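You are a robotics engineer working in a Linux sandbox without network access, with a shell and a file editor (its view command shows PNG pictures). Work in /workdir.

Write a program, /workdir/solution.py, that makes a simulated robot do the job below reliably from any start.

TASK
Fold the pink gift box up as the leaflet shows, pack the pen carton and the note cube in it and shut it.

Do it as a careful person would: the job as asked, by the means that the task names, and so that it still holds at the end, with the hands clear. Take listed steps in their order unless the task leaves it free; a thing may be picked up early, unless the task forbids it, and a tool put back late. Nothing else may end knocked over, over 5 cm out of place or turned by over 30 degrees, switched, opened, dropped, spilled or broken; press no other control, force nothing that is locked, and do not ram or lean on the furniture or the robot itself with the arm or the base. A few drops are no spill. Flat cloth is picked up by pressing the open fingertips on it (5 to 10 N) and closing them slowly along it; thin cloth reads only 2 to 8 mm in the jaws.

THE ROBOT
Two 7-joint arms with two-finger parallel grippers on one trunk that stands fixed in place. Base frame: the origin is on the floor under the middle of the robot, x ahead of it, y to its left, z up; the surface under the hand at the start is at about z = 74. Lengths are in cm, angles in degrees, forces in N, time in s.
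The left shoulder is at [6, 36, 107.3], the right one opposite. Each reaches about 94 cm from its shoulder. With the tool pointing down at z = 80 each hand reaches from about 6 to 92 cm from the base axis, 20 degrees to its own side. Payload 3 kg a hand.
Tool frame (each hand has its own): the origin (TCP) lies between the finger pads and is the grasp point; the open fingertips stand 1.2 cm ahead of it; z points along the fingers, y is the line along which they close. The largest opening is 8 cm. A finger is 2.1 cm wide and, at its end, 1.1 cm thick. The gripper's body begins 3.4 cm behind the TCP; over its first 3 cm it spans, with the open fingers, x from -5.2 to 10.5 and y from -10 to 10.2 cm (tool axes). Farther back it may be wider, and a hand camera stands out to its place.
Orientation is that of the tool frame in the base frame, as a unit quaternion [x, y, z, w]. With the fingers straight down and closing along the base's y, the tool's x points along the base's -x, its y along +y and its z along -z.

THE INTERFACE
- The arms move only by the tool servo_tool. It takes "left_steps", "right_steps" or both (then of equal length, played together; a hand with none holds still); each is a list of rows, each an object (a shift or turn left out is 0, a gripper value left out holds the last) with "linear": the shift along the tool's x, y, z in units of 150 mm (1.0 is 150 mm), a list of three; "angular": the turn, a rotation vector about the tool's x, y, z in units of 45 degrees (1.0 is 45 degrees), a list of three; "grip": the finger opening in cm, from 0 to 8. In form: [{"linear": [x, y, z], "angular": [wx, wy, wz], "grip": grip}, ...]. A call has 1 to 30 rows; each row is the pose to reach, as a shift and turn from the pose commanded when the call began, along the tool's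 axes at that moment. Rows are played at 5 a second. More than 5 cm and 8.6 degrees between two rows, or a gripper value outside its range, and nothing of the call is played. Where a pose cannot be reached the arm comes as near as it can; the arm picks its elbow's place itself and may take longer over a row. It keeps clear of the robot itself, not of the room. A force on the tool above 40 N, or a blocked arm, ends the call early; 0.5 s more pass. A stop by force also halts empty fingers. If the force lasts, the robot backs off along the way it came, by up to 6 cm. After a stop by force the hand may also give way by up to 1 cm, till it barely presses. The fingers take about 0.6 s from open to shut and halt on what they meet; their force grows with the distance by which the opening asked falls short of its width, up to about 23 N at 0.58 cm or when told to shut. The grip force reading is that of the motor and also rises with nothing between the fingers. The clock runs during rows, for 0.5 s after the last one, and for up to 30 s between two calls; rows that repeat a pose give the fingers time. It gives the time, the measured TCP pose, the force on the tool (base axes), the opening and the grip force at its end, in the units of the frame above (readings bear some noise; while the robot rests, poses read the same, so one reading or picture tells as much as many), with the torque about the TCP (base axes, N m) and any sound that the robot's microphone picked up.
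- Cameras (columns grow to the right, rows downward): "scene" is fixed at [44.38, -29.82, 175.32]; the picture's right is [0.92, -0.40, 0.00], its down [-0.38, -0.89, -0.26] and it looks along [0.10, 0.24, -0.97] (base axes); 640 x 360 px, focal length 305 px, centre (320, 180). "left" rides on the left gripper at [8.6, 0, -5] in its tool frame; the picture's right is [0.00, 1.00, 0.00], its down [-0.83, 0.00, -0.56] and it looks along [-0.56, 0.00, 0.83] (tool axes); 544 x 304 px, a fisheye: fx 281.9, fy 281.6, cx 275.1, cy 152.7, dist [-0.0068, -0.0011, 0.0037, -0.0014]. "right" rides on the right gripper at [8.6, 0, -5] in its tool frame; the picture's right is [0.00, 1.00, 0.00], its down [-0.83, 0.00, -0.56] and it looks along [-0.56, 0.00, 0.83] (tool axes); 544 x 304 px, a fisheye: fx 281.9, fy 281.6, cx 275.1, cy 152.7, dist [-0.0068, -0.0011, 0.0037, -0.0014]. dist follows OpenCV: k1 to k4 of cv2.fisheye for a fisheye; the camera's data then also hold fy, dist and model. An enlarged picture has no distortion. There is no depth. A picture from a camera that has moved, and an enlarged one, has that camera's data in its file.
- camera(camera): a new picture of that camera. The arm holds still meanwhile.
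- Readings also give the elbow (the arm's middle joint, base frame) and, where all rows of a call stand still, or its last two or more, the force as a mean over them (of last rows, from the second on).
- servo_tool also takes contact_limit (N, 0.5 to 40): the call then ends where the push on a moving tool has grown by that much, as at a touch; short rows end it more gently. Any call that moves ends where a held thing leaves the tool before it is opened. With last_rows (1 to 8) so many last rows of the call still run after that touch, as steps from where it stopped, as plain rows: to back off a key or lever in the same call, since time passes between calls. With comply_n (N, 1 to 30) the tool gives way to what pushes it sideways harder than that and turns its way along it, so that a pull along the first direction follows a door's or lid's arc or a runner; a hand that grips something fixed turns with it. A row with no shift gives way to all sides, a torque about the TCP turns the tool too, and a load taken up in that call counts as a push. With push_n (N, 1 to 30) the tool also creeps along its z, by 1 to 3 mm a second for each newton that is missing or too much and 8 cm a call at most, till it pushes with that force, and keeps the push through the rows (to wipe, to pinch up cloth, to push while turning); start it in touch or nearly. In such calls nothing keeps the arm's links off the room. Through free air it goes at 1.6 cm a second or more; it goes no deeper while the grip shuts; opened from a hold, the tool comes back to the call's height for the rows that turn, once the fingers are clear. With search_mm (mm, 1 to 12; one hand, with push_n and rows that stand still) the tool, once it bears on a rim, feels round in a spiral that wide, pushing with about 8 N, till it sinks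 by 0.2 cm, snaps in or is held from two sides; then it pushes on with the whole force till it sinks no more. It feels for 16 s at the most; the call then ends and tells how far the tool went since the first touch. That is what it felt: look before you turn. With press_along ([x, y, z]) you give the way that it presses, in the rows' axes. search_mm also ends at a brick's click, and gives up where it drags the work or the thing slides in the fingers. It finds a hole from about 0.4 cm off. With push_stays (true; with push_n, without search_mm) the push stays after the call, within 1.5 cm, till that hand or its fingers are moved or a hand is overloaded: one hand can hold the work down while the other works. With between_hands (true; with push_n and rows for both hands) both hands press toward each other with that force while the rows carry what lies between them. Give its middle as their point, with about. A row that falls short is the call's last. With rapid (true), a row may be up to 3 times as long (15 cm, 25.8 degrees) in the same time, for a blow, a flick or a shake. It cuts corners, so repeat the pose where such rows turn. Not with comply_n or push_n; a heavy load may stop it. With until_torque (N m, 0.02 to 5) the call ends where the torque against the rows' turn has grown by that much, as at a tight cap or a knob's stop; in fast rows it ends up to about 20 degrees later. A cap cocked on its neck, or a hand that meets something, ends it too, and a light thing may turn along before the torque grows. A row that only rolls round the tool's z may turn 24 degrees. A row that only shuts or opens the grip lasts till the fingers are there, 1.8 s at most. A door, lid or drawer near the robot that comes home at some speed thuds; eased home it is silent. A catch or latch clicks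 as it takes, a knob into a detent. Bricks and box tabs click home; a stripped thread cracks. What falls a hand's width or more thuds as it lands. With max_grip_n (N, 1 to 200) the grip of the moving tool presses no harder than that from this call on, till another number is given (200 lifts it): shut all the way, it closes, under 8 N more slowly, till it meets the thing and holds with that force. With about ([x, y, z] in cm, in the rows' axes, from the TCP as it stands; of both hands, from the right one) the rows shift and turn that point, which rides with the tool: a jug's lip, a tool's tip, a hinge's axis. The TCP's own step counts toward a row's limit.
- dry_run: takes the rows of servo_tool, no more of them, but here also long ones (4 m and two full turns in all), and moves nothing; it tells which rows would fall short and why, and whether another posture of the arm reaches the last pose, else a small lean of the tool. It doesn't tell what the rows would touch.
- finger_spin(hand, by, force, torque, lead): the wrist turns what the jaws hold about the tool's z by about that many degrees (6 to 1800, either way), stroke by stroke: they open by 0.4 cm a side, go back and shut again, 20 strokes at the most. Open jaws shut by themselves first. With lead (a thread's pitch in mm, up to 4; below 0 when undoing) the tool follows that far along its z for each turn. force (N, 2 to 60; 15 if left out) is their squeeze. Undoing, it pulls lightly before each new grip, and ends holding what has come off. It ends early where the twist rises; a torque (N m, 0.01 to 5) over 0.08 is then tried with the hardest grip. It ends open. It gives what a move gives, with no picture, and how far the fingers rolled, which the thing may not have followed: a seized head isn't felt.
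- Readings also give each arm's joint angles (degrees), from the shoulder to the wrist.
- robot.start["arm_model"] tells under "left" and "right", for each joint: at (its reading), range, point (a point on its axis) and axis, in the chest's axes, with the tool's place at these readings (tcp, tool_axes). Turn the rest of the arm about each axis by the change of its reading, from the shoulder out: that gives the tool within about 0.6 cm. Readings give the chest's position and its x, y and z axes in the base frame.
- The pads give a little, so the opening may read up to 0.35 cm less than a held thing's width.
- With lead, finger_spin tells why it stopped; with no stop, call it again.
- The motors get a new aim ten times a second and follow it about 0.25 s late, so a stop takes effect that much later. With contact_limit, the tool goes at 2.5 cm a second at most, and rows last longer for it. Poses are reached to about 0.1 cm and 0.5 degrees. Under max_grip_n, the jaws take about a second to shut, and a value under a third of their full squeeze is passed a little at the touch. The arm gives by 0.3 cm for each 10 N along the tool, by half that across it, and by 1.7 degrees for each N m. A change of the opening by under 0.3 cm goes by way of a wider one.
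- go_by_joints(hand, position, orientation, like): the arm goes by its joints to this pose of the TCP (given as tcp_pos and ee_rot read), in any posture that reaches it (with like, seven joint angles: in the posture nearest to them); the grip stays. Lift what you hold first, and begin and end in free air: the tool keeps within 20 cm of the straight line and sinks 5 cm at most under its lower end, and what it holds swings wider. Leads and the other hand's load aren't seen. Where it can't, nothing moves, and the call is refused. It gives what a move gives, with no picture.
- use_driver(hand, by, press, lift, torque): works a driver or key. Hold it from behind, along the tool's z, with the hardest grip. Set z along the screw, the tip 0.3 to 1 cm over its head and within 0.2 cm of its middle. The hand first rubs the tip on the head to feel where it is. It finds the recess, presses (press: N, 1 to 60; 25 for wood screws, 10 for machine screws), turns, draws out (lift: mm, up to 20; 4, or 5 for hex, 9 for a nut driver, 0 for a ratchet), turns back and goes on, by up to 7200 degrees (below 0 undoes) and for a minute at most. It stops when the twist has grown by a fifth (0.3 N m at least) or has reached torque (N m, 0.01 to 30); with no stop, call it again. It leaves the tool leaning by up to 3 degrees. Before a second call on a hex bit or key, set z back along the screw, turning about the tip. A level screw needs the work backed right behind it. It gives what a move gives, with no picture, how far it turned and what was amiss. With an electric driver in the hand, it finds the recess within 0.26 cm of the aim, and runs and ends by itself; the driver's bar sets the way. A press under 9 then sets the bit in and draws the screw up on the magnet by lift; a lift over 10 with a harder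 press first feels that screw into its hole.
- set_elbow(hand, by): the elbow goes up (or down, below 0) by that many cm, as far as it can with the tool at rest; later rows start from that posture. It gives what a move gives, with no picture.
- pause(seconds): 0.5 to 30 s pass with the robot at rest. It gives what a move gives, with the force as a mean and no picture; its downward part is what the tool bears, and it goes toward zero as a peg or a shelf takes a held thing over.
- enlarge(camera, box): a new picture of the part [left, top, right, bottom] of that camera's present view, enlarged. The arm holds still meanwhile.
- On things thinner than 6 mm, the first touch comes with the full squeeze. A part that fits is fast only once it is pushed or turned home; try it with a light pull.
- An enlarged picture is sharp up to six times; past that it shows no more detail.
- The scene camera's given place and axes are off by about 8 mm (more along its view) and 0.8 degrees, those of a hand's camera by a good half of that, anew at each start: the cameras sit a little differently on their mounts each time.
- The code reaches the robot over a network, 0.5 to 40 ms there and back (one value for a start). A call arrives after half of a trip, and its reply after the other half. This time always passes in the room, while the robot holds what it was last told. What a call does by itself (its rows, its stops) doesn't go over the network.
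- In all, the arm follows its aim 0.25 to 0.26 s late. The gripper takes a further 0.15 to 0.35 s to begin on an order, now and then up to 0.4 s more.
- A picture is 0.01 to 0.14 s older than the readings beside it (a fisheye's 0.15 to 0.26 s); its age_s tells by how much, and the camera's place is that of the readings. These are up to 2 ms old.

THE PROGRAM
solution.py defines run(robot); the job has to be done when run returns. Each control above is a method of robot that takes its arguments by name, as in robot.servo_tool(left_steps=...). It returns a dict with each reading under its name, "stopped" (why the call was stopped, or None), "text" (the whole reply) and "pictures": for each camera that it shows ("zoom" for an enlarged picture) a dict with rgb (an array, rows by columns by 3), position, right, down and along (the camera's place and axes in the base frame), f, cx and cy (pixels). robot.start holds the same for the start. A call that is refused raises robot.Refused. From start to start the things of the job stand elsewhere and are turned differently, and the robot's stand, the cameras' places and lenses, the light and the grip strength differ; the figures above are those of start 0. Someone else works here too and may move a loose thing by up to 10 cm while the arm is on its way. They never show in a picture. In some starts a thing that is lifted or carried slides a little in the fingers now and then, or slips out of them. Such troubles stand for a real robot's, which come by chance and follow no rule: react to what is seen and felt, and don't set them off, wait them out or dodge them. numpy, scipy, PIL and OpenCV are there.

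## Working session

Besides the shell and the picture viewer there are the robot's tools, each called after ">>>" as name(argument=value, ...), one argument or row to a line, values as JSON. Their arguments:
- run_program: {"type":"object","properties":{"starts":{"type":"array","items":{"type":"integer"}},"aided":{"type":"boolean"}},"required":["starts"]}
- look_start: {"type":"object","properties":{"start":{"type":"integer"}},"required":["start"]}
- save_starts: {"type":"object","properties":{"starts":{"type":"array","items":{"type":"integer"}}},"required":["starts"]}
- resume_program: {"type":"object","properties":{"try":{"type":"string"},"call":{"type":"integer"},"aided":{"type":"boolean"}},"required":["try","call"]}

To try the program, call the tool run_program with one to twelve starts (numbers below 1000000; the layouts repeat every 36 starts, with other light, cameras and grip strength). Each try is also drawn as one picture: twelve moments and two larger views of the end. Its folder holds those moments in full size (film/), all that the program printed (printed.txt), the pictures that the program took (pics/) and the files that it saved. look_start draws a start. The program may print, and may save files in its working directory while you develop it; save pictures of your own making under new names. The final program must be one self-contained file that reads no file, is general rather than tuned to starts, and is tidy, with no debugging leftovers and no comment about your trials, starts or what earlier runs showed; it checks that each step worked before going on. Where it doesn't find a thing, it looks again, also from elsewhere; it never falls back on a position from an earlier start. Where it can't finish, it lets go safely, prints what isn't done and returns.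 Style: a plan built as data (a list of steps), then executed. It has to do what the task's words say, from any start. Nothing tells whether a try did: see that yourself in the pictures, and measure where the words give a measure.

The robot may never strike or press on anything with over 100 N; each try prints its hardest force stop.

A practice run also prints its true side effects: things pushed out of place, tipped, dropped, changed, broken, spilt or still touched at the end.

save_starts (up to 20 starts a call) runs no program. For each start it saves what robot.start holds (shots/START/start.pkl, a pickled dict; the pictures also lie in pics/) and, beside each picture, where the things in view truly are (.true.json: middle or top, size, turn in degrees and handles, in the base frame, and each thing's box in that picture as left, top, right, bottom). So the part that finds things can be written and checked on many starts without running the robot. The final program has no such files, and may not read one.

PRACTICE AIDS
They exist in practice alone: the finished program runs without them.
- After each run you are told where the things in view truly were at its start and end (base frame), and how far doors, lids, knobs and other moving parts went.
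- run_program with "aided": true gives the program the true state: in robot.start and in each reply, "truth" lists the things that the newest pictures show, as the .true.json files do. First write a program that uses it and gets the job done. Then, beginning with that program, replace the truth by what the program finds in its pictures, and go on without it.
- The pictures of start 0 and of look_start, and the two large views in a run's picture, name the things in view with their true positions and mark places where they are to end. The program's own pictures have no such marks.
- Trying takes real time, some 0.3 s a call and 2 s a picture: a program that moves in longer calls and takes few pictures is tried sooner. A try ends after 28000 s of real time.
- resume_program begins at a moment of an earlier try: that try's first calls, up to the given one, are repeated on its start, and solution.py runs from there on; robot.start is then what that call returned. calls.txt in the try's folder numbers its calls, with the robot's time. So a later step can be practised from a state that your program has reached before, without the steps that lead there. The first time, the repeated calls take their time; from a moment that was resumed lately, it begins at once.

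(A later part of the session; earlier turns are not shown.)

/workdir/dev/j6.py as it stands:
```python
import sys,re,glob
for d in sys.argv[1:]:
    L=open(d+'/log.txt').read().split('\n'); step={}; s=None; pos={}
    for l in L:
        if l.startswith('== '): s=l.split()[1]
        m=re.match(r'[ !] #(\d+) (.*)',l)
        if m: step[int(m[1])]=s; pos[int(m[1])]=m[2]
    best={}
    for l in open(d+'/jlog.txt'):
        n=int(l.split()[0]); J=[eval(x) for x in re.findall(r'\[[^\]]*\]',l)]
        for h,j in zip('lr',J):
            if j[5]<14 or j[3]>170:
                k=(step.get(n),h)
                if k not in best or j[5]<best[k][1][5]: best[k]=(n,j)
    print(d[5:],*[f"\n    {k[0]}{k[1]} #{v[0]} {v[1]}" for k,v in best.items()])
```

>>> run_program(
  starts=[51,71,68,70,31,23,12],
  aided=true,
)

```text
start 51: the program ran to its end; ended at 734 s after 343 calls; force stops 0; side effects: none; picture: runs/093_start51/film.png
truly, at the start (base frame, cm): pink gift box middle [54.7, 2.2, 74.1], turned -70.0 degrees; pen carton middle [52.6, 32.2, 74.8], turned 158.0 degrees; pink gift box inside top [55.1, 2.4, 74.3], turned -70.0 degrees; note cube middle [43.8, -20.5, 75.2], turned 89.0 degrees; pink gift box right inner wall middle [61.3, -15.3, 74.1], turned to 0.0 degrees (shut 90.0, open 0.0); pink gift box right wall top middle [60.2, -12.5, 74.1], turned to 0.0 degrees (shut 90.0, open 0.0); pink gift box right front ear middle [51.0, -12.1, 74.1], turned to -0.0 degrees (shut 90.0, open 0.0); pink gift box right outer wall middle [59.1, -9.6, 74.1], turned to -0.0 degrees (shut 90.0, open 0.0); pink gift box right back ear middle [66.9, -6.1, 74.1], turned to 0.0 degrees (shut 90.0, open 0.0); pink gift box left back ear middle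 [58.5, 16.5, 74.1], turned to 0.0 degrees (shut 90.0, open 0.0); pink gift box left inner wall middle [48.2, 19.8, 74.1], turned to 0.0 degrees (shut 90.0, open 0.0); pink gift box left wall top middle [49.3, 16.9, 74.1], turned to 0.0 degrees (shut 90.0, open 0.0); pink gift box left lid wing middle [67.2, 18.3, 74.1], turned to 0.0 degrees (shut 90.0, open 0.0); pink gift box left outer wall middle [50.4, 14.1, 74.1], turned to -0.0 degrees (shut 90.0, open 0.0); pink gift box front wall middle [46.7, -0.8, 74.1], turned to 0.0 degrees (shut 90.0, open 0.0); pink gift box back wall middle [62.9, 5.3, 74.1], turned to -0.0 degrees (shut 90.0, open 0.0)
truly, at the end (base frame, cm): pink gift box left wall top middle [54.6, 9.6, 79.7], turned to 81.0 degrees (shut 90.0, open 0.0); pink gift box right wall top middle [54.8, -9.4, 79.7], turned to 80.4 degrees (shut 90.0, open 0.0); pink gift box left outer wall middle [54.6, 10.0, 76.9], turned to 89.6 degrees (shut 90.0, open 0.0); pink gift box right outer wall middle [54.8, -9.7, 76.9], turned to 89.6 degrees (shut 90.0, open 0.0); pink gift box left inner wall middle [54.6, 9.2, 77.1], turned to 98.2 degrees (shut 90.0, open 0.0); pink gift box right inner wall middle [54.8, -9.0, 77.1], turned to 98.8 degrees (shut 90.0, open 0.0); pink gift box right lid wing middle [54.8, -8.4, 77.4], turned to 94.4 degrees (shut 90.0, open 0.0); pink gift box lid middle [54.8, 0.1, 79.4], turned to 91.8 degrees (shut 90.0, open 0.0); header sign middle [58.5, -52.5, 78.8], turned 0.0 degrees; pink gift box front wall middle [48.7, 0.0, 76.9], turned to 88.3 degrees (shut 90.0, open 0.0); pink gift box tuck flap middle [49.1, 0.0, 76.8], turned to 87.7 degrees (shut 90.0, open 0.0); sign holder middle [58.5, -52.5, 75.0], turned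 -90.0 degrees; pink gift box back wall middle [60.6, 0.2, 76.9], turned to 90.6 degrees (shut 90.0, open 0.0); square bagged notepad middle [56.5, -64.0, 79.6], turned -90.0 degrees; small bagged notepad middle [48.5, -64.0, 78.4], turned -90.0 degrees; small bagged notepad middle [52.5, -64.0, 78.4], turned -90.0 degrees
truly, parts that move: pink gift box right inner wall turns from 90 (shut) to 0 (open) degrees: 0 at the start, 0 to 108.4 on the way, 98.8 at the end; pink gift box right wall top turns from 90 (shut) to 0 (open) degrees: 0 at the start, -0.3 to 99.2 on the way, 80.4 at the end; pink gift box right front ear turns from 90 (shut) to 0 (open) degrees: -0 at the start, -8.1 to 138.5 on the way, 89.5 at the end; pink gift box right outer wall turns from 90 (shut) to 0 (open) degrees: -0 at the start, -0.2 to 90.4 on the way, 89.6 at the end; pink gift box right back ear turns from 90 (shut) to 0 (open) degrees: 0 at the start, -4 to 136.5 on the way, 89.5 at the end; pink gift box left back ear turns from 90 (shut) to 0 (open) degrees: 0 at the start, -1.1 to 106.8 on the way, 89.5 at the end; pink gift box left inner wall turns from 90 (shut) to 0 (open) degrees: 0 at the start, 0 to 109.6 on the way, 98.2 at the end; pink gift box left wall top turns from 90 (shut) to 0 (open) degrees: 0 at the start, 0 to 98.5 on the way, 81 at the end

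start 71: the program ran to its end; ended at 856 s after 389 calls; force stops 0; side effects: none; picture: runs/093_start71/film.png
truly, at the start (base frame, cm): pink gift box middle [46.3, 7.2, 74.1], turned -55.0 degrees; pen carton middle [44.6, 39.0, 74.8], turned -176.0 degrees; pink gift box inside top [46.6, 7.4, 74.3], turned -55.0 degrees; note cube middle [42.3, -15.6, 75.2], turned -54.0 degrees; pink gift box right inner wall middle [57.0, -8.2, 74.1], turned to 0.0 degrees (shut 90.0, open 0.0); pink gift box right wall top middle [55.2, -5.7, 74.1], turned to 0.0 degrees (shut 90.0, open 0.0); pink gift box right outer wall middle [53.5, -3.2, 74.1], turned to -0.0 degrees (shut 90.0, open 0.0); pink gift box right back ear middle [60.2, 2.1, 74.1], turned to 0.0 degrees (shut 90.0, open 0.0); pink gift box right front ear middle [46.2, -7.6, 74.1], turned to -0.0 degrees (shut 90.0, open 0.0); pink gift box left lid wing middle [54.3, 25.9, 74.1], turned to 0.0 degrees (shut 90.0, open 0.0); pink gift box right lid wing middle [66.6, 8.3, 74.1], turned to 0.0 degrees (shut 90.0, open 0.0); pink gift box back wall middle [53.4, 12.1, 74.1], turned to -0.0 degrees (shut 90.0, open 0.0); pink gift box front wall middle [39.2, 2.2, 74.1], turned to 0.0 degrees (shut 90.0, open 0.0); pink gift box tuck flap middle [67.0, 21.6, 74.1], turned to -0.0 degrees (shut 90.0, open 0.0); pink gift box left back ear middle [46.3, 22.0, 74.1], turned to 0.0 degrees (shut 90.0, open 0.0); pink gift box lid middle [60.3, 17.0, 74.1], turned to -0.0 degrees (shut 90.0, open 0.0)
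truly, at the end (base frame, cm): pink gift box right wall top middle [50.1, -5.2, 79.7], turned to 80.7 degrees (shut 90.0, open 0.0); pink gift box left wall top middle [50.5, 13.9, 79.7], turned to 80.8 degrees (shut 90.0, open 0.0); pink gift box right outer wall middle [50.1, -5.5, 76.9], turned to 89.6 degrees (shut 90.0, open 0.0); pink gift box left outer wall middle [50.5, 14.2, 76.9], turned to 89.6 degrees (shut 90.0, open 0.0); pink gift box right inner wall middle [50.2, -4.8, 77.1], turned to 98.5 degrees (shut 90.0, open 0.0); pink gift box right lid wing middle [50.1, -4.2, 77.4], turned to 95.1 degrees (shut 90.0, open 0.0); pink gift box left inner wall middle [50.4, 13.5, 77.1], turned to 98.4 degrees (shut 90.0, open 0.0); header sign middle [48.5, -47.5, 78.8], turned 0.0 degrees; pink gift box lid middle [50.3, 4.3, 79.4], turned to 90.9 degrees (shut 90.0, open 0.0); sign holder middle [48.5, -47.5, 75.0], turned -90.0 degrees; pink gift box front wall middle [44.4, 4.4, 76.9], turned to 89.1 degrees (shut 90.0, open 0.0); pink gift box tuck flap middle [44.7, 4.4, 76.8], turned to 88.6 degrees (shut 90.0, open 0.0); pink gift box back wall middle [56.1, 4.2, 76.9], turned to 91.4 degrees (shut 90.0, open 0.0); square bagged notepad middle [46.5, -59.0, 79.6], turned -90.0 degrees; square bagged notepad middle [50.5, -59.0, 79.6], turned -90.0 degrees; tall bagged notepad middle [54.5, -59.0, 81.2], turned -90.0 degrees
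truly, parts that move: pink gift box right inner wall turns from 90 (shut) to 0 (open) degrees: 0 at the start, 0 to 110.5 on the way, 98.5 at the end; pink gift box right wall top turns from 90 (shut) to 0 (open) degrees: 0 at the start, -0.3 to 99.2 on the way, 80.7 at the end; pink gift box right outer wall turns from 90 (shut) to 0 (open) degrees: -0 at the start, -0 to 90.4 on the way, 89.6 at the end; pink gift box right back ear turns from 90 (shut) to 0 (open) degrees: 0 at the start, -3.8 to 136.6 on the way, 89.5 at the end; pink gift box right front ear turns from 90 (shut) to 0 (open) degrees: -0 at the start, -9 to 135 on the way, 89.5 at the end; pink gift box left lid wing turns from 90 (shut) to 0 (open) degrees: 0 at the start, 0 to 172 on the way, 90.9 at the end; pink gift box right lid wing turns from 90 (shut) to 0 (open) degrees: 0 at the start, 0 to 172 on the way, 95.1 at the end; pink gift box back wall turns from 90 (shut) to 0 (open) degrees: -0 at the start, -0 to 137.1 on the way, 91.4 at the end

start 68: the program ran to its end; ended at 700 s after 324 calls; force stops 0; side effects: none; picture: runs/093_start68/film.png
truly, at the start (base frame, cm): pink gift box middle [55.4, -10.7, 74.1], turned -87.0 degrees; pen carton middle [51.4, 26.5, 74.8], turned -127.0 degrees; pink gift box inside top [55.8, -10.7, 74.3], turned -87.0 degrees; note cube middle [45.5, -38.2, 75.2], turned 71.0 degrees; pink gift box left inner wall middle [54.5, 8.0, 74.1], turned to 0.0 degrees (shut 90.0, open 0.0); pink gift box left wall top middle [54.6, 4.9, 74.1], turned to 0.0 degrees (shut 90.0, open 0.0); pink gift box left outer wall middle [54.8, 1.9, 74.1], turned to -0.0 degrees (shut 90.0, open 0.0); pink gift box left front ear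 middle [46.3, 1.0, 74.1], turned to -0.0 degrees (shut 90.0, open 0.0); pink gift box left back ear middle [63.3, 1.7, 74.1], turned to 0.0 degrees (shut 90.0, open 0.0); pink gift box front wall middle [46.8, -11.1, 74.1], turned to 0.0 degrees (shut 90.0, open 0.0); pink gift box right inner wall middle [56.2, -29.4, 74.1], turned to 0.0 degrees (shut 90.0, open 0.0); pink gift box right front ear middle [47.4, -23.2, 74.1], turned to -0.0 degrees (shut 90.0, open 0.0); pink gift box right wall top middle [56.1, -26.4, 74.1], turned to 0.0 degrees (shut 90.0, open 0.0); pink gift box back wall middle [64.0, -10.3, 74.1], turned to -0.0 degrees (shut 90.0, open 0.0); pink gift box left lid wing middle [72.1, 0.8, 74.1], turned to 0.0 degrees (shut 90.0, open 0.0); pink gift box right outer wall middle [56.0, -23.3, 74.1], turned to -0.0 degrees (shut 90.0, open 0.0)
truly, at the end (base frame, cm): pink gift box left wall top middle [54.8, 9.3, 79.7], turned to 81.2 degrees (shut 90.0, open 0.0); pink gift box right wall top middle [54.6, -9.7, 79.7], turned to 80.9 degrees (shut 90.0, open 0.0); pink gift box left outer wall middle [54.8, 9.7, 76.9], turned to 89.5 degrees (shut 90.0, open 0.0); pink gift box right outer wall middle [54.6, -10.0, 76.9], turned to 89.6 degrees (shut 90.0, open 0.0); pink gift box left inner wall middle [54.8, 9.0, 77.1], turned to 98.0 degrees (shut 90.0, open 0.0); pink gift box right inner wall middle [54.6, -9.3, 77.1], turned to 98.3 degrees (shut 90.0, open 0.0); pink gift box right lid wing middle [54.8, -8.7, 77.4], turned to 95.5 degrees (shut 90.0, open 0.0); pink gift box lid middle [54.9, -0.2, 79.4], turned to 93.3 degrees (shut 90.0, open 0.0); pink gift box front wall middle [48.8, -0.1, 76.9], turned to 89.6 degrees (shut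 90.0, open 0.0); pink gift box tuck flap middle [49.2, -0.1, 76.8], turned to 86.0 degrees (shut 90.0, open 0.0); pink gift box back wall middle [60.6, -0.2, 76.9], turned to 89.0 degrees (shut 90.0, open 0.0); hook ticket middle [70.6, 50.0, 77.0], turned -90.0 degrees; crayon box middle [59.1, 58.5, 79.7], turned -84.0 degrees; hook ticket middle [74.2, 50.0, 77.0], turned -90.0 degrees; ticket holder middle [74.1, 50.0, 74.9], turned -90.0 degrees; header sign middle [58.5, -62.5, 78.8], turned 0.0 degrees
truly, parts that move: pink gift box left inner wall turns from 90 (shut) to 0 (open) degrees: 0 at the start, 0 to 109.2 on the way, 98 at the end; pink gift box left wall top turns from 90 (shut) to 0 (open) degrees: 0 at the start, 0 to 98.8 on the way, 81.2 at the end; pink gift box left outer wall turns from 90 (shut) to 0 (open) degrees: -0 at the start, -0 to 90.3 on the way, 89.5 at the end; pink gift box left front ear turns from 90 (shut) to 0 (open) degrees: -0 at the start, -8.8 to 122.9 on the way, 89.5 at the end; pink gift box left back ear turns from 90 (shut) to 0 (open) degrees: 0 at the start, -1.2 to 109.9 on the way, 89.5 at the end; pink gift box front wall turns from 90 (shut) to 0 (open) degrees: 0 at the start, 0 to 140.4 on the way, 89.6 at the end; pink gift box right inner wall turns from 90 (shut) to 0 (open) degrees: 0 at the start, 0 to 110.2 on the way, 98.3 at the end; pink gift box right front ear turns from 90 (shut) to 0 (open) degrees: -0 at the start, -8.8 to 138.2 on the way, 89.5 at the end

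start 70: the program ran to its end; ended at 709 s after 323 calls; force stops 0; side effects: none; picture: runs/093_start70/film.png
truly, at the start (base frame, cm): pink gift box middle [54.3, 9.5, 74.1], turned -85.0 degrees; pen carton middle [60.4, 41.7, 74.8], turned -156.0 degrees; pink gift box inside top [54.7, 9.6, 74.3], turned -85.0 degrees; note cube middle [70.4, -8.2, 75.2], turned -147.0 degrees; square bagged notepad middle [56.5, -54.0, 79.6], turned -90.0 degrees; small bagged notepad middle [52.5, -54.0, 78.4], turned -90.0 degrees; square bagged notepad middle [60.5, -54.0, 79.6], turned -90.0 degrees; small bagged notepad middle [48.5, -54.0, 78.4], turned -90.0 degrees; tall bagged notepad middle [64.5, -54.0, 81.2], turned -90.0 degrees; tall bagged notepad middle [68.5, -54.0, 81.2], turned -90.0 degrees; pack holder middle [58.5, -54.0, 75.2], turned -90.0 degrees; pink gift box left inner wall middle [52.8, 28.2, 74.1], turned to 0.0 degrees (shut 90.0, open 0.0); pink gift box left wall top middle [53.0, 25.2, 74.1], turned to 0.0 degrees (shut 90.0, open 0.0); pink gift box left back ear middle [61.8, 22.3, 74.1], turned to 0.0 degrees (shut 90.0, open 0.0); pink gift box left outer wall middle [53.3, 22.1, 74.1], turned to -0.0 degrees (shut 90.0, open 0.0); header sign middle [58.5, -42.5, 78.8], turned 0.0 degrees
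truly, at the end (base frame, cm): pink gift box right wall top middle [54.0, -0.7, 79.7], turned to 81.1 degrees (shut 90.0, open 0.0); pink gift box left wall top middle [54.0, 18.3, 79.7], turned to 81.2 degrees (shut 90.0, open 0.0); pink gift box right outer wall middle [54.0, -1.1, 76.9], turned to 89.6 degrees (shut 90.0, open 0.0); pink gift box left outer wall middle [54.0, 18.6, 76.9], turned to 89.6 degrees (shut 90.0, open 0.0); pink gift box right inner wall middle [54.0, -0.4, 77.1], turned to 98.0 degrees (shut 90.0, open 0.0); pink gift box left inner wall middle [54.0, 17.9, 77.1], turned to 98.0 degrees (shut 90.0, open 0.0); pink gift box right lid wing middle [54.0, 0.3, 77.4], turned to 95.1 degrees (shut 90.0, open 0.0); header sign middle [58.5, -42.5, 78.8], turned 0.0 degrees; pink gift box lid middle [54.0, 8.8, 79.4], turned to 90.9 degrees (shut 90.0, open 0.0); pink gift box front wall middle [48.0, 8.8, 76.9], turned to 88.3 degrees (shut 90.0, open 0.0); pink gift box tuck flap middle [48.3, 8.8, 76.8], turned to 88.6 degrees (shut 90.0, open 0.0); sign holder middle [58.5, -42.5, 75.0], turned -90.0 degrees; pink gift box back wall middle [59.8, 8.8, 76.9], turned to 91.4 degrees (shut 90.0, open 0.0); square bagged notepad middle [56.5, -54.0, 79.6], turned -90.0 degrees; small bagged notepad middle [48.5, -54.0, 78.4], turned -90.0 degrees; small bagged notepad middle [52.5, -54.0, 78.4], turned -90.0 degrees
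truly, parts that move: pink gift box left inner wall turns from 90 (shut) to 0 (open) degrees: 0 at the start, 0 to 110 on the way, 98 at the end; pink gift box left wall top turns from 90 (shut) to 0 (open) degrees: 0 at the start, 0 to 98.2 on the way, 81.2 at the end; pink gift box left back ear turns from 90 (shut) to 0 (open) degrees: 0 at the start, -1.2 to 109 on the way, 89.5 at the end; pink gift box left outer wall turns from 90 (shut) to 0 (open) degrees: -0 at the start, -0 to 90 on the way, 89.6 at the end; pink gift box left front ear turns from 90 (shut) to 0 (open) degrees: -0 at the start, -7.3 to 109.9 on the way, 89.5 at the end; pink gift box front wall turns from 90 (shut) to 0 (open) degrees: 0 at the start, 0 to 139.8 on the way, 88.3 at the end; pink gift box right front ear turns from 90 (shut) to 0 (open) degrees: -0 at the start, -7.3 to 145.7 on the way, 89.5 at the end; pink gift box right inner wall turns from 90 (shut) to 0 (open) degrees: 0 at the start, 0 to 108.6 on the way, 98 at the end

start 31: the program ran to its end; ended at 705 s after 333 calls; force stops 0; side effects: none; picture: runs/093_start31/film.png
truly, at the start (base frame, cm): pink gift box middle [60.9, -3.5, 74.1], turned -81.0 degrees; pen carton middle [75.2, 21.3, 74.8], turned -19.0 degrees; pink gift box inside top [61.3, -3.4, 74.3], turned -81.0 degrees; note cube middle [85.9, -19.0, 75.2], turned 11.0 degrees; pink gift box right inner wall middle [63.8, -22.0, 74.1], turned to 0.0 degrees (shut 90.0, open 0.0); pink gift box right wall top middle [63.3, -19.0, 74.1], turned to 0.0 degrees (shut 90.0, open 0.0); pink gift box right outer wall middle [62.8, -15.9, 74.1], turned to -0.0 degrees (shut 90.0, open 0.0); pink gift box right front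 ear middle [54.3, -16.8, 74.1], turned to -0.0 degrees (shut 90.0, open 0.0); pink gift box right back ear middle [71.2, -14.1, 74.1], turned to 0.0 degrees (shut 90.0, open 0.0); pink gift box left inner wall middle [58.0, 15.0, 74.1], turned to 0.0 degrees (shut 90.0, open 0.0); pink gift box left wall top middle [58.4, 12.0, 74.1], turned to 0.0 degrees (shut 90.0, open 0.0); pink gift box left front ear middle [50.6, 7.1, 74.1], turned to -0.0 degrees (shut 90.0, open 0.0); pink gift box left outer wall middle [58.9, 9.0, 74.1], turned to -0.0 degrees (shut 90.0, open 0.0); pink gift box front wall middle [52.4, -4.8, 74.1], turned to 0.0 degrees (shut 90.0, open 0.0); pink gift box right lid wing middle [79.6, -11.4, 74.1], turned to 0.0 degrees (shut 90.0, open 0.0); pink gift box back wall middle [69.4, -2.1, 74.1], turned to -0.0 degrees (shut 90.0, open 0.0)
truly, at the end (base frame, cm): pink gift box left wall top middle [55.3, 9.6, 79.7], turned to 80.9 degrees (shut 90.0, open 0.0); pink gift box right wall top middle [55.3, -9.4, 79.7], turned to 81.2 degrees (shut 90.0, open 0.0); pink gift box left outer wall middle [55.3, 9.9, 76.9], turned to 89.6 degrees (shut 90.0, open 0.0); pink gift box right outer wall middle [55.3, -9.8, 76.9], turned to 89.6 degrees (shut 90.0, open 0.0); pink gift box left inner wall middle [55.3, 9.2, 77.1], turned to 98.2 degrees (shut 90.0, open 0.0); pink gift box right inner wall middle [55.3, -9.1, 77.1], turned to 98.0 degrees (shut 90.0, open 0.0); pink gift box right lid wing middle [55.3, -8.4, 77.4], turned to 96.1 degrees (shut 90.0, open 0.0); pink gift box lid middle [55.3, 0.1, 79.4], turned to 90.9 degrees (shut 90.0, open 0.0); pink gift box front wall middle [49.4, 0.1, 76.9], turned to 89.0 degrees (shut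 90.0, open 0.0); pink gift box tuck flap middle [49.7, 0.1, 76.8], turned to 88.6 degrees (shut 90.0, open 0.0); pink gift box back wall middle [61.1, 0.1, 76.9], turned to 91.4 degrees (shut 90.0, open 0.0); crayon box middle [69.1, 58.5, 79.7], turned -84.0 degrees; hook ticket middle [80.6, 50.0, 77.0], turned -90.0 degrees; header sign middle [68.5, -62.5, 78.8], turned 0.0 degrees
truly, parts that move: pink gift box right inner wall turns from 90 (shut) to 0 (open) degrees: 0 at the start, 0 to 109.4 on the way, 98 at the end; pink gift box right wall top turns from 90 (shut) to 0 (open) degrees: 0 at the start, -0.3 to 99.3 on the way, 81.2 at the end; pink gift box right outer wall turns from 90 (shut) to 0 (open) degrees: -0 at the start, -0 to 90.4 on the way, 89.6 at the end; pink gift box right front ear turns from 90 (shut) to 0 (open) degrees: -0 at the start, -6.7 to 136.1 on the way, 89.5 at the end; pink gift box right back ear turns from 90 (shut) to 0 (open) degrees: 0 at the start, -4.1 to 135.6 on the way, 89.5 at the end; pink gift box left inner wall turns from 90 (shut) to 0 (open) degrees: 0 at the start, 0 to 108.5 on the way, 98.2 at the end; pink gift box left wall top turns from 90 (shut) to 0 (open) degrees: 0 at the start, 0 to 98.7 on the way, 80.9 at the end; pink gift box left front ear turns from 90 (shut) to 0 (open) degrees: -0 at the start, -6.7 to 117.2 on the way, 89.5 at the end

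start 23: the program ran to its end; ended at 748 s after 338 calls; force stops 0; side effects: none; picture: runs/093_start23/film.png
truly, at the start (base frame, cm): pink gift box middle [50.6, -5.6, 74.1], turned -134.0 degrees; pen carton middle [64.1, 22.5, 74.8], turned -65.0 degrees; pink gift box inside top [50.9, -5.8, 74.3], turned -134.0 degrees; note cube middle [48.8, -41.4, 75.2], turned -161.0 degrees; pink gift box right back ear middle [48.2, -20.2, 74.1], turned to 0.0 degrees (shut 90.0, open 0.0); pink gift box left front ear middle [52.9, 9.1, 74.1], turned to -0.0 degrees (shut 90.0, open 0.0); pink gift box right inner wall middle [37.5, -18.9, 74.1], turned to 0.0 degrees (shut 90.0, open 0.0); pink gift box right lid wing middle [55.5, -25.3, 74.1], turned to 0.0 degrees (shut 90.0, open 0.0); pink gift box right wall top middle [39.6, -16.8, 74.1], turned to 0.0 degrees (shut 90.0, open 0.0); pink gift box right outer wall middle [41.8, -14.6, 74.1], turned to -0.0 degrees (shut 90.0, open 0.0); pink gift box left wall top middle [61.5, 5.7, 74.1], turned to 0.0 degrees (shut 90.0, open 0.0); pink gift box left outer wall middle [59.4, 3.5, 74.1], turned to -0.0 degrees (shut 90.0, open 0.0); pink gift box left inner wall middle [63.7, 7.8, 74.1], turned to 0.0 degrees (shut 90.0, open 0.0); pink gift box front wall middle [44.4, 0.5, 74.1], turned to 0.0 degrees (shut 90.0, open 0.0); pink gift box back wall middle [56.8, -11.6, 74.1], turned to -0.0 degrees (shut 90.0, open 0.0); pink gift box lid middle [62.9, -17.5, 74.1], turned to -0.0 degrees (shut 90.0, open 0.0)
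truly, at the end (base frame, cm): pink gift box right wall top middle [54.6, -10.0, 79.7], turned to 80.8 degrees (shut 90.0, open 0.0); pink gift box left wall top middle [54.6, 9.0, 79.7], turned to 80.6 degrees (shut 90.0, open 0.0); pink gift box right outer wall middle [54.6, -10.4, 76.9], turned to 89.6 degrees (shut 90.0, open 0.0); pink gift box left outer wall middle [54.6, 9.3, 76.9], turned to 89.6 degrees (shut 90.0, open 0.0); pink gift box right inner wall middle [54.6, -9.6, 77.1], turned to 98.4 degrees (shut 90.0, open 0.0); pink gift box right lid wing middle [54.6, -9.0, 77.4], turned to 95.5 degrees (shut 90.0, open 0.0); pink gift box left inner wall middle [54.6, 8.6, 77.1], turned to 98.6 degrees (shut 90.0, open 0.0); pink gift box lid middle [54.7, -0.5, 79.4], turned to 90.9 degrees (shut 90.0, open 0.0); pink gift box front wall middle [48.7, -0.5, 76.9], turned to 89.0 degrees (shut 90.0, open 0.0); hook ticket middle [65.6, 50.0, 77.0], turned -90.0 degrees; pink gift box back wall middle [60.5, -0.5, 76.9], turned to 91.4 degrees (shut 90.0, open 0.0); hook ticket middle [69.2, 50.0, 77.0], turned -90.0 degrees; crayon box middle [54.1, 58.5, 79.7], turned -84.0 degrees; ticket holder middle [69.1, 50.0, 74.9], turned -90.0 degrees; hook ticket middle [72.8, 50.0, 77.0], turned -90.0 degrees; header sign middle [53.5, -62.5, 78.8], turned 0.0 degrees
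truly, parts that move: pink gift box right back ear turns from 90 (shut) to 0 (open) degrees: 0 at the start, -4.7 to 139.1 on the way, 89.5 at the end; pink gift box left front ear turns from 90 (shut) to 0 (open) degrees: -0 at the start, -5.5 to 115.8 on the way, 89.5 at the end; pink gift box right inner wall turns from 90 (shut) to 0 (open) degrees: 0 at the start, 0 to 108.5 on the way, 98.4 at the end; pink gift box right lid wing turns from 90 (shut) to 0 (open) degrees: 0 at the start, -0.5 to 172 on the way, 95.5 at the end; pink gift box right wall top turns from 90 (shut) to 0 (open) degrees: 0 at the start, -0.3 to 99.3 on the way, 80.8 at the end; pink gift box right outer wall turns from 90 (shut) to 0 (open) degrees: -0 at the start, -0 to 90.4 on the way, 89.6 at the end; pink gift box left wall top turns from 90 (shut) to 0 (open) degrees: 0 at the start, -0.1 to 98.6 on the way, 80.6 at the end; pink gift box left outer wall turns from 90 (shut) to 0 (open) degrees: -0 at the start, -0 to 90 on the way, 89.6 at the end

start 12: the program ran to its end; ended at 687 s after 322 calls; force stops 0; side effects: none; picture: runs/093_start12/film.png
truly, at the start (base frame, cm): pink gift box middle [58.7, 15.3, 74.1], turned -85.0 degrees; pen carton middle [61.6, 46.7, 74.8], turned -111.0 degrees; pink gift box inside top [59.1, 15.3, 74.3], turned -85.0 degrees; note cube middle [74.3, -12.8, 75.2], turned 143.0 degrees; pink gift box left inner wall middle [57.0, 33.9, 74.1], turned to 0.0 degrees (shut 90.0, open 0.0); pink gift box left wall top middle [57.3, 30.9, 74.1], turned to 0.0 degrees (shut 90.0, open 0.0); pink gift box left front ear middle [49.1, 26.6, 74.1], turned to -0.0 degrees (shut 90.0, open 0.0); pink gift box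 left outer wall middle [57.6, 27.8, 74.1], turned to -0.0 degrees (shut 90.0, open 0.0); pink gift box right inner wall middle [60.4, -3.3, 74.1], turned to 0.0 degrees (shut 90.0, open 0.0); pink gift box right back ear middle [68.3, 4.0, 74.1], turned to 0.0 degrees (shut 90.0, open 0.0); pink gift box right wall top middle [60.2, -0.3, 74.1], turned to 0.0 degrees (shut 90.0, open 0.0); pink gift box right outer wall middle [59.9, 2.7, 74.1], turned to -0.0 degrees (shut 90.0, open 0.0); pink gift box right lid wing middle [76.9, 6.2, 74.1], turned to 0.0 degrees (shut 90.0, open 0.0); pink gift box left back ear middle [66.1, 28.1, 74.1], turned to 0.0 degrees (shut 90.0, open 0.0); pink gift box right front ear middle [51.4, 2.5, 74.1], turned to -0.0 degrees (shut 90.0, open 0.0); pink gift box front wall middle [50.1, 14.5, 74.1], turned to 0.0 degrees (shut 90.0, open 0.0)
truly, at the end (base frame, cm): pink gift box left wall top middle [54.8, 18.2, 79.7], turned to 81.4 degrees (shut 90.0, open 0.0); pink gift box right wall top middle [54.8, -0.8, 79.7], turned to 81.1 degrees (shut 90.0, open 0.0); pink gift box right outer wall middle [54.8, -1.1, 76.9], turned to 89.6 degrees (shut 90.0, open 0.0); pink gift box left outer wall middle [54.8, 18.6, 76.9], turned to 89.6 degrees (shut 90.0, open 0.0); pink gift box left inner wall middle [54.8, 17.9, 77.0], turned to 97.8 degrees (shut 90.0, open 0.0); pink gift box right inner wall middle [54.8, -0.4, 77.1], turned to 98.0 degrees (shut 90.0, open 0.0); pink gift box right lid wing middle [54.7, 0.2, 77.4], turned to 95.5 degrees (shut 90.0, open 0.0); pink gift box lid middle [54.8, 8.7, 79.4], turned to 90.9 degrees (shut 90.0, open 0.0); header sign middle [63.5, -42.5, 78.8], turned 0.0 degrees; pink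 gift box front wall middle [48.8, 8.7, 76.9], turned to 89.0 degrees (shut 90.0, open 0.0); pink gift box tuck flap middle [49.1, 8.7, 76.8], turned to 88.7 degrees (shut 90.0, open 0.0); pink gift box back wall middle [60.6, 8.7, 76.9], turned to 91.4 degrees (shut 90.0, open 0.0); sign holder middle [63.5, -42.5, 75.0], turned -90.0 degrees; small bagged notepad middle [53.5, -54.0, 78.4], turned -90.0 degrees; small bagged notepad middle [57.5, -54.0, 78.4], turned -90.0 degrees; square bagged notepad middle [61.5, -54.0, 79.6], turned -90.0 degrees
truly, parts that move: pink gift box left inner wall turns from 90 (shut) to 0 (open) degrees: 0 at the start, 0 to 109.7 on the way, 97.8 at the end; pink gift box left wall top turns from 90 (shut) to 0 (open) degrees: 0 at the start, 0 to 96.2 on the way, 81.4 at the end; pink gift box left front ear turns from 90 (shut) to 0 (open) degrees: -0 at the start, -3.3 to 116.1 on the way, 89.5 at the end; pink gift box left outer wall turns from 90 (shut) to 0 (open) degrees: -0 at the start, -0 to 90 on the way, 89.6 at the end; pink gift box right inner wall turns from 90 (shut) to 0 (open) degrees: 0 at the start, 0 to 110 on the way, 98 at the end; pink gift box right back ear turns from 90 (shut) to 0 (open) degrees: 0 at the start, -3.9 to 137.4 on the way, 89.5 at the end; pink gift box right wall top turns from 90 (shut) to 0 (open) degrees: 0 at the start, -0.3 to 99.3 on the way, 81.1 at the end; pink gift box right outer wall turns from 90 (shut) to 0 (open) degrees: -0 at the start, -0.1 to 90.5 on the way, 89.6 at the end
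```

```bash
cd /workdir; dev/s.sh 7; python3 dev/j6.py runs/093*; for d in runs/093*; do echo $d; cat $d/printed.txt | tail -2; grep -n "bend_flap_under" $d/log.txt | cut -c1-220; done
```

```text
runs/093_start12
 ! INJECT False
== 0 look over the table after call 0 t=0 box(58.7, 15.3, -85.0, 0) 
   places [[53.2, 9.0], [50.8, 9.0], [55.0, 9.0]]
== 4 lift the front wall after call 44 t=79.0 box(52.9, 10.4, -89.0, 0) 
   ['llw=94', 'rlw=96']
== END 322 686.8 box(54.8, 8.7, -90.0, 0) lbe=90 lfe=90 liw=98 llw=94 low=90 lwt=81 rbe=90 rfe=90 riw=98 rlw=96 row=90 rwt=81
runs/093_start23
 ! INJECT True
== 0 look over the table after call 0 t=0 box(50.6, -5.6, -134.0, 0) 
   places [[42.6, 0.0], [47.0, 0.0], [55.0, 0.0]]
== 4 lift the front wall after call 38 t=69.1 box(42.9, -9.4, -92.0, 0) 
   ['llw=94', 'rlw=96']
30     fit_item [58.8 0 -90.3] err [0.1 0.3 -0.3] share 0.48
== END 338 748.0 box(54.6, -0.5, -90.0, 0) lbe=90 lfe=90 liw=99 llw=94 low=90 lwt=81 rbe=90 rfe=90 riw=98 rlw=96 row=90 rwt=81
runs/093_start31
 ! INJECT False
== 0 look over the table after call 0 t=0 box(60.9, -3.5, -81.0, 0) 
   places [[57.2, 0.0], [54.8, 0.0], [56.2, 0.0]]
== 4 lift the front wall after call 55 t=89.1 box(57.1, -1.2, -90.0, 0) 
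   ['llw=95', 'rlw=96']
30     fit_item [58.9 0 -88.1] err [0 0 1.9] share 0.39
== END 333 704.7 box(55.3, 0.1, -90.0, 0) lbe=90 lfe=90 liw=98 llw=95 low=90 lwt=81 l=91 rbe=90 riw=98 rlw=96 row=90 rwt=81
runs/093_start51
 ! INJECT True
== 0 look over the table after call 0 t=0 box(54.7, 2.2, -70.0, 0) 
   places [[47.6, 0.0], [47.0, 0.0], [55.0, 0.0]]
== 4 lift the front wall after call 58 t=93.8 box(47.6, 0.6, -90.0, 0) 
   ['llw=95', 'rlw=94']
== END 343 733.8 box(54.7, 0.1, -89.0, 0) lbe=90 lfe=90 liw=98 llw=95 low=90 lwt=81 l=92 rbe=90 rfe=90 riw=99 rlw=94 row=90 rwt=80
runs/093_start68
 ! INJECT True
== 0 look over the table after call 0 t=0 box(55.4, -10.7, -87.0, 0) 
   places [[48.2, 0.0], [47.0, 0.0], [55.0, 0.0]]
== 4 lift the front wall after call 47 t=82.6 box(47.9, -1.3, -91.0, 0) 
   ['llw=96', 'rlw=96']
== END 324 700.1 box(54.7, -0.2, -90.0, 0) lbe=90 lfe=90 liw=98 llw=96 low=90 lwt=81 rbe=90 rfe=90 riw=98 rlw=96 row=90 rwt=81
runs/093_start70
 ! INJECT False
== 0 look over the table after call 0 t=0 box(54.3, 9.5, -85.0, 0) 
   places [[48.2, 9.0], [47.0, 9.0], [55.0, 9.0]]
== 4 lift the front wall after call 45 t=81.4 box(48.0, 9.7, -90.0, 0) 
   ['llw=95', 'rlw=95']
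== END 323 708.9 box(54.0, 8.8, -90.0, 0) fw=88 liw=98 low=90 lwt=81 l=91 rbe=90 rfe=90 riw=98 rlw=95 row=90 rwt=81 tf=89
runs/093_start71
 ! INJECT True
== 0 look over the table after call 0 t=0 box(46.3, 7.2, -55.0, 0) 
   places [[38.5, 4.5], [42.5, 4.5], [49.5, 4.5]]
== 4 lift the front wall after call 60 t=98.2 box(38.2, 5.9, -89.0, 0) 
   ['llw=91', 'rlw=95']
== END 389 856.0 box(50.3, 4.3, -91.0, 0) fw=89 liw=98 llw=91 low=90 lwt=81 l=91 riw=98 rlw=95 row=90 rwt=81
093_start12 
    11r #125 [7, 39, 28, 123, -88, 13, 19] 
    12r #129 [7, 39, 28, 123, -88, 13, 19] 
    19r #176 [52, 32, -17, 133, -3, 4, 41] 
    30r #289 [50, 14, -19, 149, -11, 8, 44]
093_start23 
    6r #68 [-12, 19, 39, 149, -50, 6, -18] 
    7r #84 [-29, 36, 37, 142, -49, 11, -39] 
    8r #87 [-29, 36, 37, 142, -49, 11, -39] 
    9r #99 [-27, 25, 52, 148, -72, 12, 0] 
    11r #121 [5, 32, 18, 130, -103, 4, 30] 
    12r #125 [5, 32, 18, 130, -103, 4, 30] 
    19r #172 [42, 28, -15, 142, -4, -2, 33] 
    30r #279 [17, -3, -22, 161, 19, 11, -41]
093_start31 
    6r #85 [-16, 28, 41, 138, -46, 13, -26] 
    11r #138 [0, 34, 22, 129, -99, 6, 23] 
    12r #142 [0, 34, 22, 129, -100, 6, 24] 
    19r #188 [40, 29, -14, 140, -2, -1, 30] 
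    30r #300 [37, 12, -17, 154, -9, 4, 29]
093_start51 
    2r #23 [28, 20, -4, 152, 11, 9, 15] 
    6r #86 [-14, 20, 41, 149, -52, 7, -15] 
    7r #102 [-29, 36, 36, 142, -49, 11, -40] 
    8r #105 [-29, 36, 36, 142, -49, 11, -40] 
    9r #117 [-28, 25, 53, 149, -71, 12, 0] 
    11r #139 [4, 33, 19, 130, -103, 4, 28] 
    12r #143 [4, 33, 18, 130, -101, 4, 27] 
    19r #190 [42, 28, -16, 141, -4, -2, 33] 
    29l #277 [2, 23, -4, 144, 6, 13, -8] 
    30r #304 [2, 3, -5, 153, 3, 12, -5]
093_start68 
    2r #25 [7, 19, -7, 154, 16, 8, 4] 
    6r #75 [-16, 21, 42, 148, -55, 7, -14] 
    7r #91 [-31, 37, 38, 141, -52, 13, -38] 
    8r #94 [-31, 37, 38, 141, -52, 13, -38] 
    9r #106 [-26, 24, 52, 149, -72, 11, 0] 
    11r #128 [4, 33, 19, 130, -101, 4, 27] 
    12r #132 [4, 33, 19, 130, -102, 4, 28] 
    19r #178 [42, 28, -16, 142, -7, -3, 36] 
    30r #285 [6, -5, -14, 165, 2, 8, -10]
093_start70 
    7l #87 [31, 17, -3, 149, 4, 13, -65] 
    11r #126 [6, 39, 28, 123, -87, 13, 19] 
    12r #130 [7, 39, 28, 123, -88, 13, 19] 
    19r #177 [51, 31, -17, 133, -7, 4, 44]
093_start71 
    1l #13 [1, 20, -3, 155, 9, 5, -8] 
    2r #23 [35, 21, -4, 150, 10, 8, -14] 
    3l #56 [19, 23, 0, 149, 1, 7, -72] 
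    3r #57 [33, 26, -2, 143, 4, 11, -62] 
    6r #87 [-11, 22, 46, 147, -67, 11, 5] 
    7l #101 [24, 17, 9, 150, -11, 13, -48] 
    7r #103 [-25, 36, 38, 144, -64, 10, -20] 
    8r #106 [-25, 36, 38, 144, -64, 10, -20] 
    9r #118 [-18, 24, 52, 148, -76, 13, 14] 
    11r #140 [10, 31, 22, 132, -107, 8, 40] 
    12r #144 [10, 31, 22, 132, -107, 8, 41] 
    13r #149 [-7, 36, 37, 136, -56, 13, -13] 
    19r #194 [52, 26, -21, 145, -28, -2, 62] 
    20l #209 [-24, 34, 40, 143, -76, 10, -6] 
    21l #213 [-24, 34, 40, 143, -76, 10, -6] 
    24l #235 [-28, 36, 44, 143, -68, 13, -14] 
    29l #281 [-3, 20, -5, 152, 10, 8, -18] 
    30r #311 [9, -6, -8, 166, -6, 9, 7]
runs/093_start12
343:    bend_flap_under True
runs/093_start23
338:    bend_flap_under True
360:    bend_flap_under True
runs/093_start31
352:    bend_flap_under True
runs/093_start51
365:    bend_flap_under True
runs/093_start68
347:    bend_flap_under True
runs/093_start70
345:    bend_flap_under True
runs/093_start71
372:    bend_flap_under True
394:    bend_flap_under False
414:    bend_flap_under True
```

```bash
cd /workdir; for s in 23 71; do echo "=== $s"; awk '/^== 31/{f=1} f' runs/093_start$s/log.txt | cut -c1-200; done
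```

```text
=== 23
== 31 shut the lid after call 298 t=647.0 box(55.8, -0.2, -90.0, 0) lbe=90 lfe=90 liw=99 llw=94 low=90 lwt=81 rbe=90 rfe=90 riw=98 rlw=96 row=90 rwt=81
  #299 l(0.2,15.7,25.1) g0.01 r(-0.1,-14.1,7.1) g4.0 
  #300 l(0.2,15.9,12.0) g0.01 r(-0.0,-7.9,6.3) g4.0 l=-37 tf=68
  #301 r(0.1,-6.2,5.7) g3.97 
  #302 l(0.0,2.2,9.0) F[0 1 3] g0.01 bw=90 l=53 tf=48
  #303 r(0.0,-12.2,12.9) g3.98 
    fit_box [55.6 -0.3 -90.2] err [0 -0.2 -0.2] share 0.87 {'lid': 54, 'flap': 47}
    fit_box [55.5 0 -90] err [-0.1 0.1 0] share 0.62 {'lid': 53}
  #306 [lF[1 5 4]] r(-0.1,-4.8,10.0) F[0 -6 1] g4.02 l=50 tf=98
    fit_box [55.6 0 -90] err [-0.1 0.1 0] share 0.62 {'lid': 51}
    bend_flap_under True
  #308 l(-0.1,1.7,8.1) F[-1 3 2] g0.01 r(-0.0,-5.8,7.8) F[0 -5 0] g4.01 TOUCH l=65 tf=88
  #309 r(0.1,-8.8,4.0) g4.01 box(56.1, -0.3, -90.0, 0) tf=56
  #310 l(0.2,6.9,21.9) g0.01 r(0.1,-14.9,12.2) g4.01 box(55.1, -0.3, -90.0, 0) l=34
  #311 r(24.0,-11.9,19.9) g4.01 
  #312 l(0.2,6.9,21.9) g7.97 
  #315 l(-16.1,4.0,27.2) g7.97 
    lid_stands_open True
  #316 l(-26.9,-5.0,24.1) g7.97 r(27.0,-4.9,23.9) g7.98 
    fit_box [55.2 -0.2 -90.3] err [0.1 0.1 -0.3] share 0.50 {'lid': -440}
    fit_box [55.3 -0.2 -90] err [0.2 0.1 0] share 0.56 {'lid': 118}
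    fit_box [55.3 -0.2 -90.1] err [0.2 0.1 -0.1] share 0.86 {'lid': 35}
    fit_box [55.3 -0.2 -90.3] err [0.2 0.1 -0.3] share 0.64 {'lid': 87}
  #319 l(-0.0,4.3,24.9) g0.0 r(0.1,-13.9,7.1) g3.99 
  #320 l(0.0,4.2,12.7) g0.0 r(0.1,-8.0,6.3) g3.99 
  #321 r(-0.0,-6.2,5.7) g3.99 
  #322 l(-0.1,2.0,9.0) g0.0 l=52
  #323 r(-0.1,-12.1,14.3) g3.99 
    fit_box [54.8 -0.4 -89.9] err [-0.1 -0.1 0.1] share 0.88 {'lid': 53, 'flap': 54}
    fit_box [54.8 -0.2 -89.8] err [-0.1 0.1 0.2] share 0.63 {'lid': 52}
  #326 [lF[0 4 4]] r(-0.1,-4.6,8.6) F[-1 -5 0] g3.99 tf=112
    fit_box [55 -0.2 -89.8] err [-0.2 0.1 0.2] share 0.63 {'lid': 52}
    bend_flap_under True
  #328 l(-0.1,1.0,7.8) F[1 6 4] g0.0 r(-0.1,-5.6,6.6) F[1 -6 -1] g3.99 l=67 tf=114
  #329 r(-0.1,-8.9,4.0) g3.99 l=70 tf=102
  #330 l(-0.1,-0.1,5.9) F[-1 3 8] g0.0 box(54.6, -0.5, -90.0, 0) l=91 tf=89
  #331 r(-0.1,-7.2,4.1) g3.99 TOUCH 
    press_lid_home True
  #332 l(0.1,7.1,22.5) g0.0 r(0.0,-15.1,10.9) g3.99 
  #333 r(24.1,-12.1,19.9) g3.99 
  #334 l(-0.1,7.1,22.5) g8.0 
  #337 l(-16.0,3.9,27.0) g8.0 
    lid_stands_open False
  #338 l(-27.1,-5.0,24.0) g8.0 r(27.0,-5.1,23.8) g8.01 
== END 338 748.0 box(54.6, -0.5, -90.0, 0) lbe=90 lfe=90 liw=99 llw=94 low=90 lwt=81 rbe=90 rfe=90 riw=98 rlw=96 row=90 rwt=81
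=== 71
== 31 shut the lid after call 330 t=711.9 box(49.5, 4.4, -90.0, 0) lbe=90 lfe=90 liw=98 llw=91 low=90 lwt=81 rbe=90 rfe=90 riw=99 rlw=95 row=90 rwt=81
  #331 l(-0.1,16.0,25.1) g0.0 r(-0.1,-14.0,7.0) g4.01 
  #332 l(-0.1,15.9,11.9) g0.0 r(-0.1,-8.1,6.1) g4.01 l=-37 tf=60
  #333 r(-0.1,-6.2,5.7) F[-1 -2 2] g4.01 fw=89
  #334 l(0.2,2.4,8.9) F[-2 1 3] g0.0 bw=91 l=52 tf=47
  #335 r(0.2,-12.0,13.0) g4.01 
    fit_box [49.4 4.3 -90.6] err [-0.1 -0.1 -0.6] share 0.89 {'lid': 54, 'flap': 45}
    fit_box [49.5 4.5 -90.5] err [0 0.1 -0.5] share 0.60 {'lid': 53}
  #338 [lF[0 5 4]] r(0.1,-4.6,10.3) F[-1 -6 1] g4.01 box(49.8, 4.4, -90.0, 0) tf=94
    fit_box [49.8 4.5 -90.7] err [0 0.1 -0.7] share 0.61 {'lid': 52}
    bend_flap_under True
  #340 l(0.1,2.0,8.0) F[0 4 2] g0.0 r(-0.0,-5.6,8.2) F[1 -5 1] g4.02 TOUCH box(50.2, 4.4, -90.0, 0) l=65 tf=83
  #341 r(0.1,-8.6,4.0) g4.02 box(50.3, 4.4, -91.0, 0) tf=56
  #342 l(0.2,6.9,22.2) g0.0 r(0.1,-14.6,12.0) g4.02 box(49.6, 4.5, -91.0, 0) l=34
  #343 r(23.9,-11.9,19.9) g4.02 
  #344 l(0.2,6.9,22.1) g8.02 
  #347 l(-16.2,4.1,27.1) g8.02 
    lid_stands_open True
  #348 l(-27.1,-5.0,23.8) g8.02 r(27.2,-4.9,24.0) g8.0 
    fit_box [49.7 4.5 -91.1] err [0.1 0 -0.1] share 0.51 {'lid': 263}
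    fit_box [49.7 4.5 -91] err [0.1 0 0] share 0.65 {'lid': 58}
    fit_box [49.7 4.5 -90.9] err [0.1 0 0.1] share 0.90 {'lid': 35}
    fit_box [49.7 4.5 -91.1] err [0.1 0 -0.1] share 0.69 {'lid': 87}
  #351 l(0.1,4.2,24.7) g0.01 r(-0.3,-14.0,7.1) g4.02 
  #352 l(-0.0,4.3,12.5) g0.01 r(-0.1,-8.1,6.1) g4.02 
  #353 r(-0.1,-6.1,5.7) g3.98 
  #354 l(-0.1,2.0,9.2) g0.01 l=51
  #355 r(-0.1,-11.5,14.5) g4.02 
    fit_box [49.4 4.5 -90.9] err [-0.1 0 0.1] share 0.81 {'lid': 52, 'flap': 53}
    fit_box [49.5 4.6 -90.8] err [0 0.1 0.2] share 0.59 {'lid': 51}
  #358 [lF[0 5 2]] r(-0.1,-4.5,8.7) F[1 -5 0] g4.02 box(50.0, 4.6, -91.0, 0) tf=110
    fit_box [49.9 4.7 -90.9] err [-0.1 0.1 0.1] share 0.61 {'lid': 52}
    bend_flap_under False
  #360 l(-0.1,6.9,22.5) g0.01 r(0.0,-14.8,11.1) g4.02 box(51.1, 4.5, -91.0, 0) l=34 tf=60
  #361 r(23.9,-11.9,20.2) g4.02 
  #362 l(-0.0,6.9,22.3) g8.01 
  #365 l(-16.1,4.3,26.9) g8.01 
    lid_stands_open True
  #366 l(-27.1,-4.9,23.9) g8.01 r(27.0,-4.9,24.3) g7.98 
    fit_box [51.2 4.5 -90.9] err [0.1 0 0.1] share 0.89 {'lid': 36}
    fit_box [51.2 4.5 -90.9] err [0.1 0 0.1] share 0.90 {'lid': 36}
    fit_box [51.2 4.5 -90.9] err [0.1 0 0.1] share 0.89 {'lid': 36}
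    fit_box [51.2 4.5 -91] err [0.1 0 0] share 0.67 {'lid': 87}
  #369 l(0.1,4.2,25.0) g0.0 r(-0.1,-13.8,6.9) g4.01 
  #370 l(-0.0,4.1,12.7) g0.0 r(0.0,-7.8,6.2) g4.01 
  #371 r(0.1,-6.4,5.6) g4.01 
  #372 l(0.1,2.1,9.0) g0.0 l=51
  #373 r(0.0,-12.2,12.9) g4.01 box(50.8, 4.4, -91.0, 0) 
    fit_box [50.7 4.4 -91] err [-0.1 0 0] share 0.82 {'lid': 53, 'flap': 57}
    fit_box [50.8 4.6 -90.9] err [0 0.2 0.1] share 0.61 {'lid': 51}
  #376 [lF[0 4 3]] r(-0.1,-4.8,8.5) F[0 -4 0] g3.98 box(51.1, 4.4, -91.0, 0) tf=110
    fit_box [51.1 4.6 -91] err [0 0.2 0] share 0.60 {'lid': 51}
    bend_flap_under True
  #378 l(0.1,0.9,7.7) F[0 7 6] g0.0 r(-0.0,-5.7,6.5) F[0 -5 -2] g4.0 box(50.6, 4.4, -91.0, 0) l=67 tf=117
  #379 r(-0.2,-9.1,4.0) g4.0 l=70 tf=102
  #380 l(0.1,-0.1,5.9) F[-2 1 11] g0.0 box(50.2, 4.4, -91.0, 0) l=91 tf=89
  #381 r(-0.1,-7.4,3.9) g4.0 TOUCH 
    press_lid_home True
  #382 l(0.4,7.2,22.6) g0.0 r(0.2,-15.1,11.0) g4.0 
  #383 r(24.0,-12.1,20.2) g4.0 
  #384 l(0.3,7.1,22.5) g7.92 
  #387 l(-15.9,4.0,26.9) g7.92 
    lid_stands_open False
  #388 l(-27.1,-4.9,24.1) g7.92 r(27.0,-5.0,24.1) g8.0 
  #389 r(27.1,-5.0,24.1) g8.0 
== END 389 856.0 box(50.3, 4.3, -91.0, 0) fw=89 liw=98 llw=91 low=90 lwt=81 l=91 riw=98 rlw=95 row=90 rwt=81
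```

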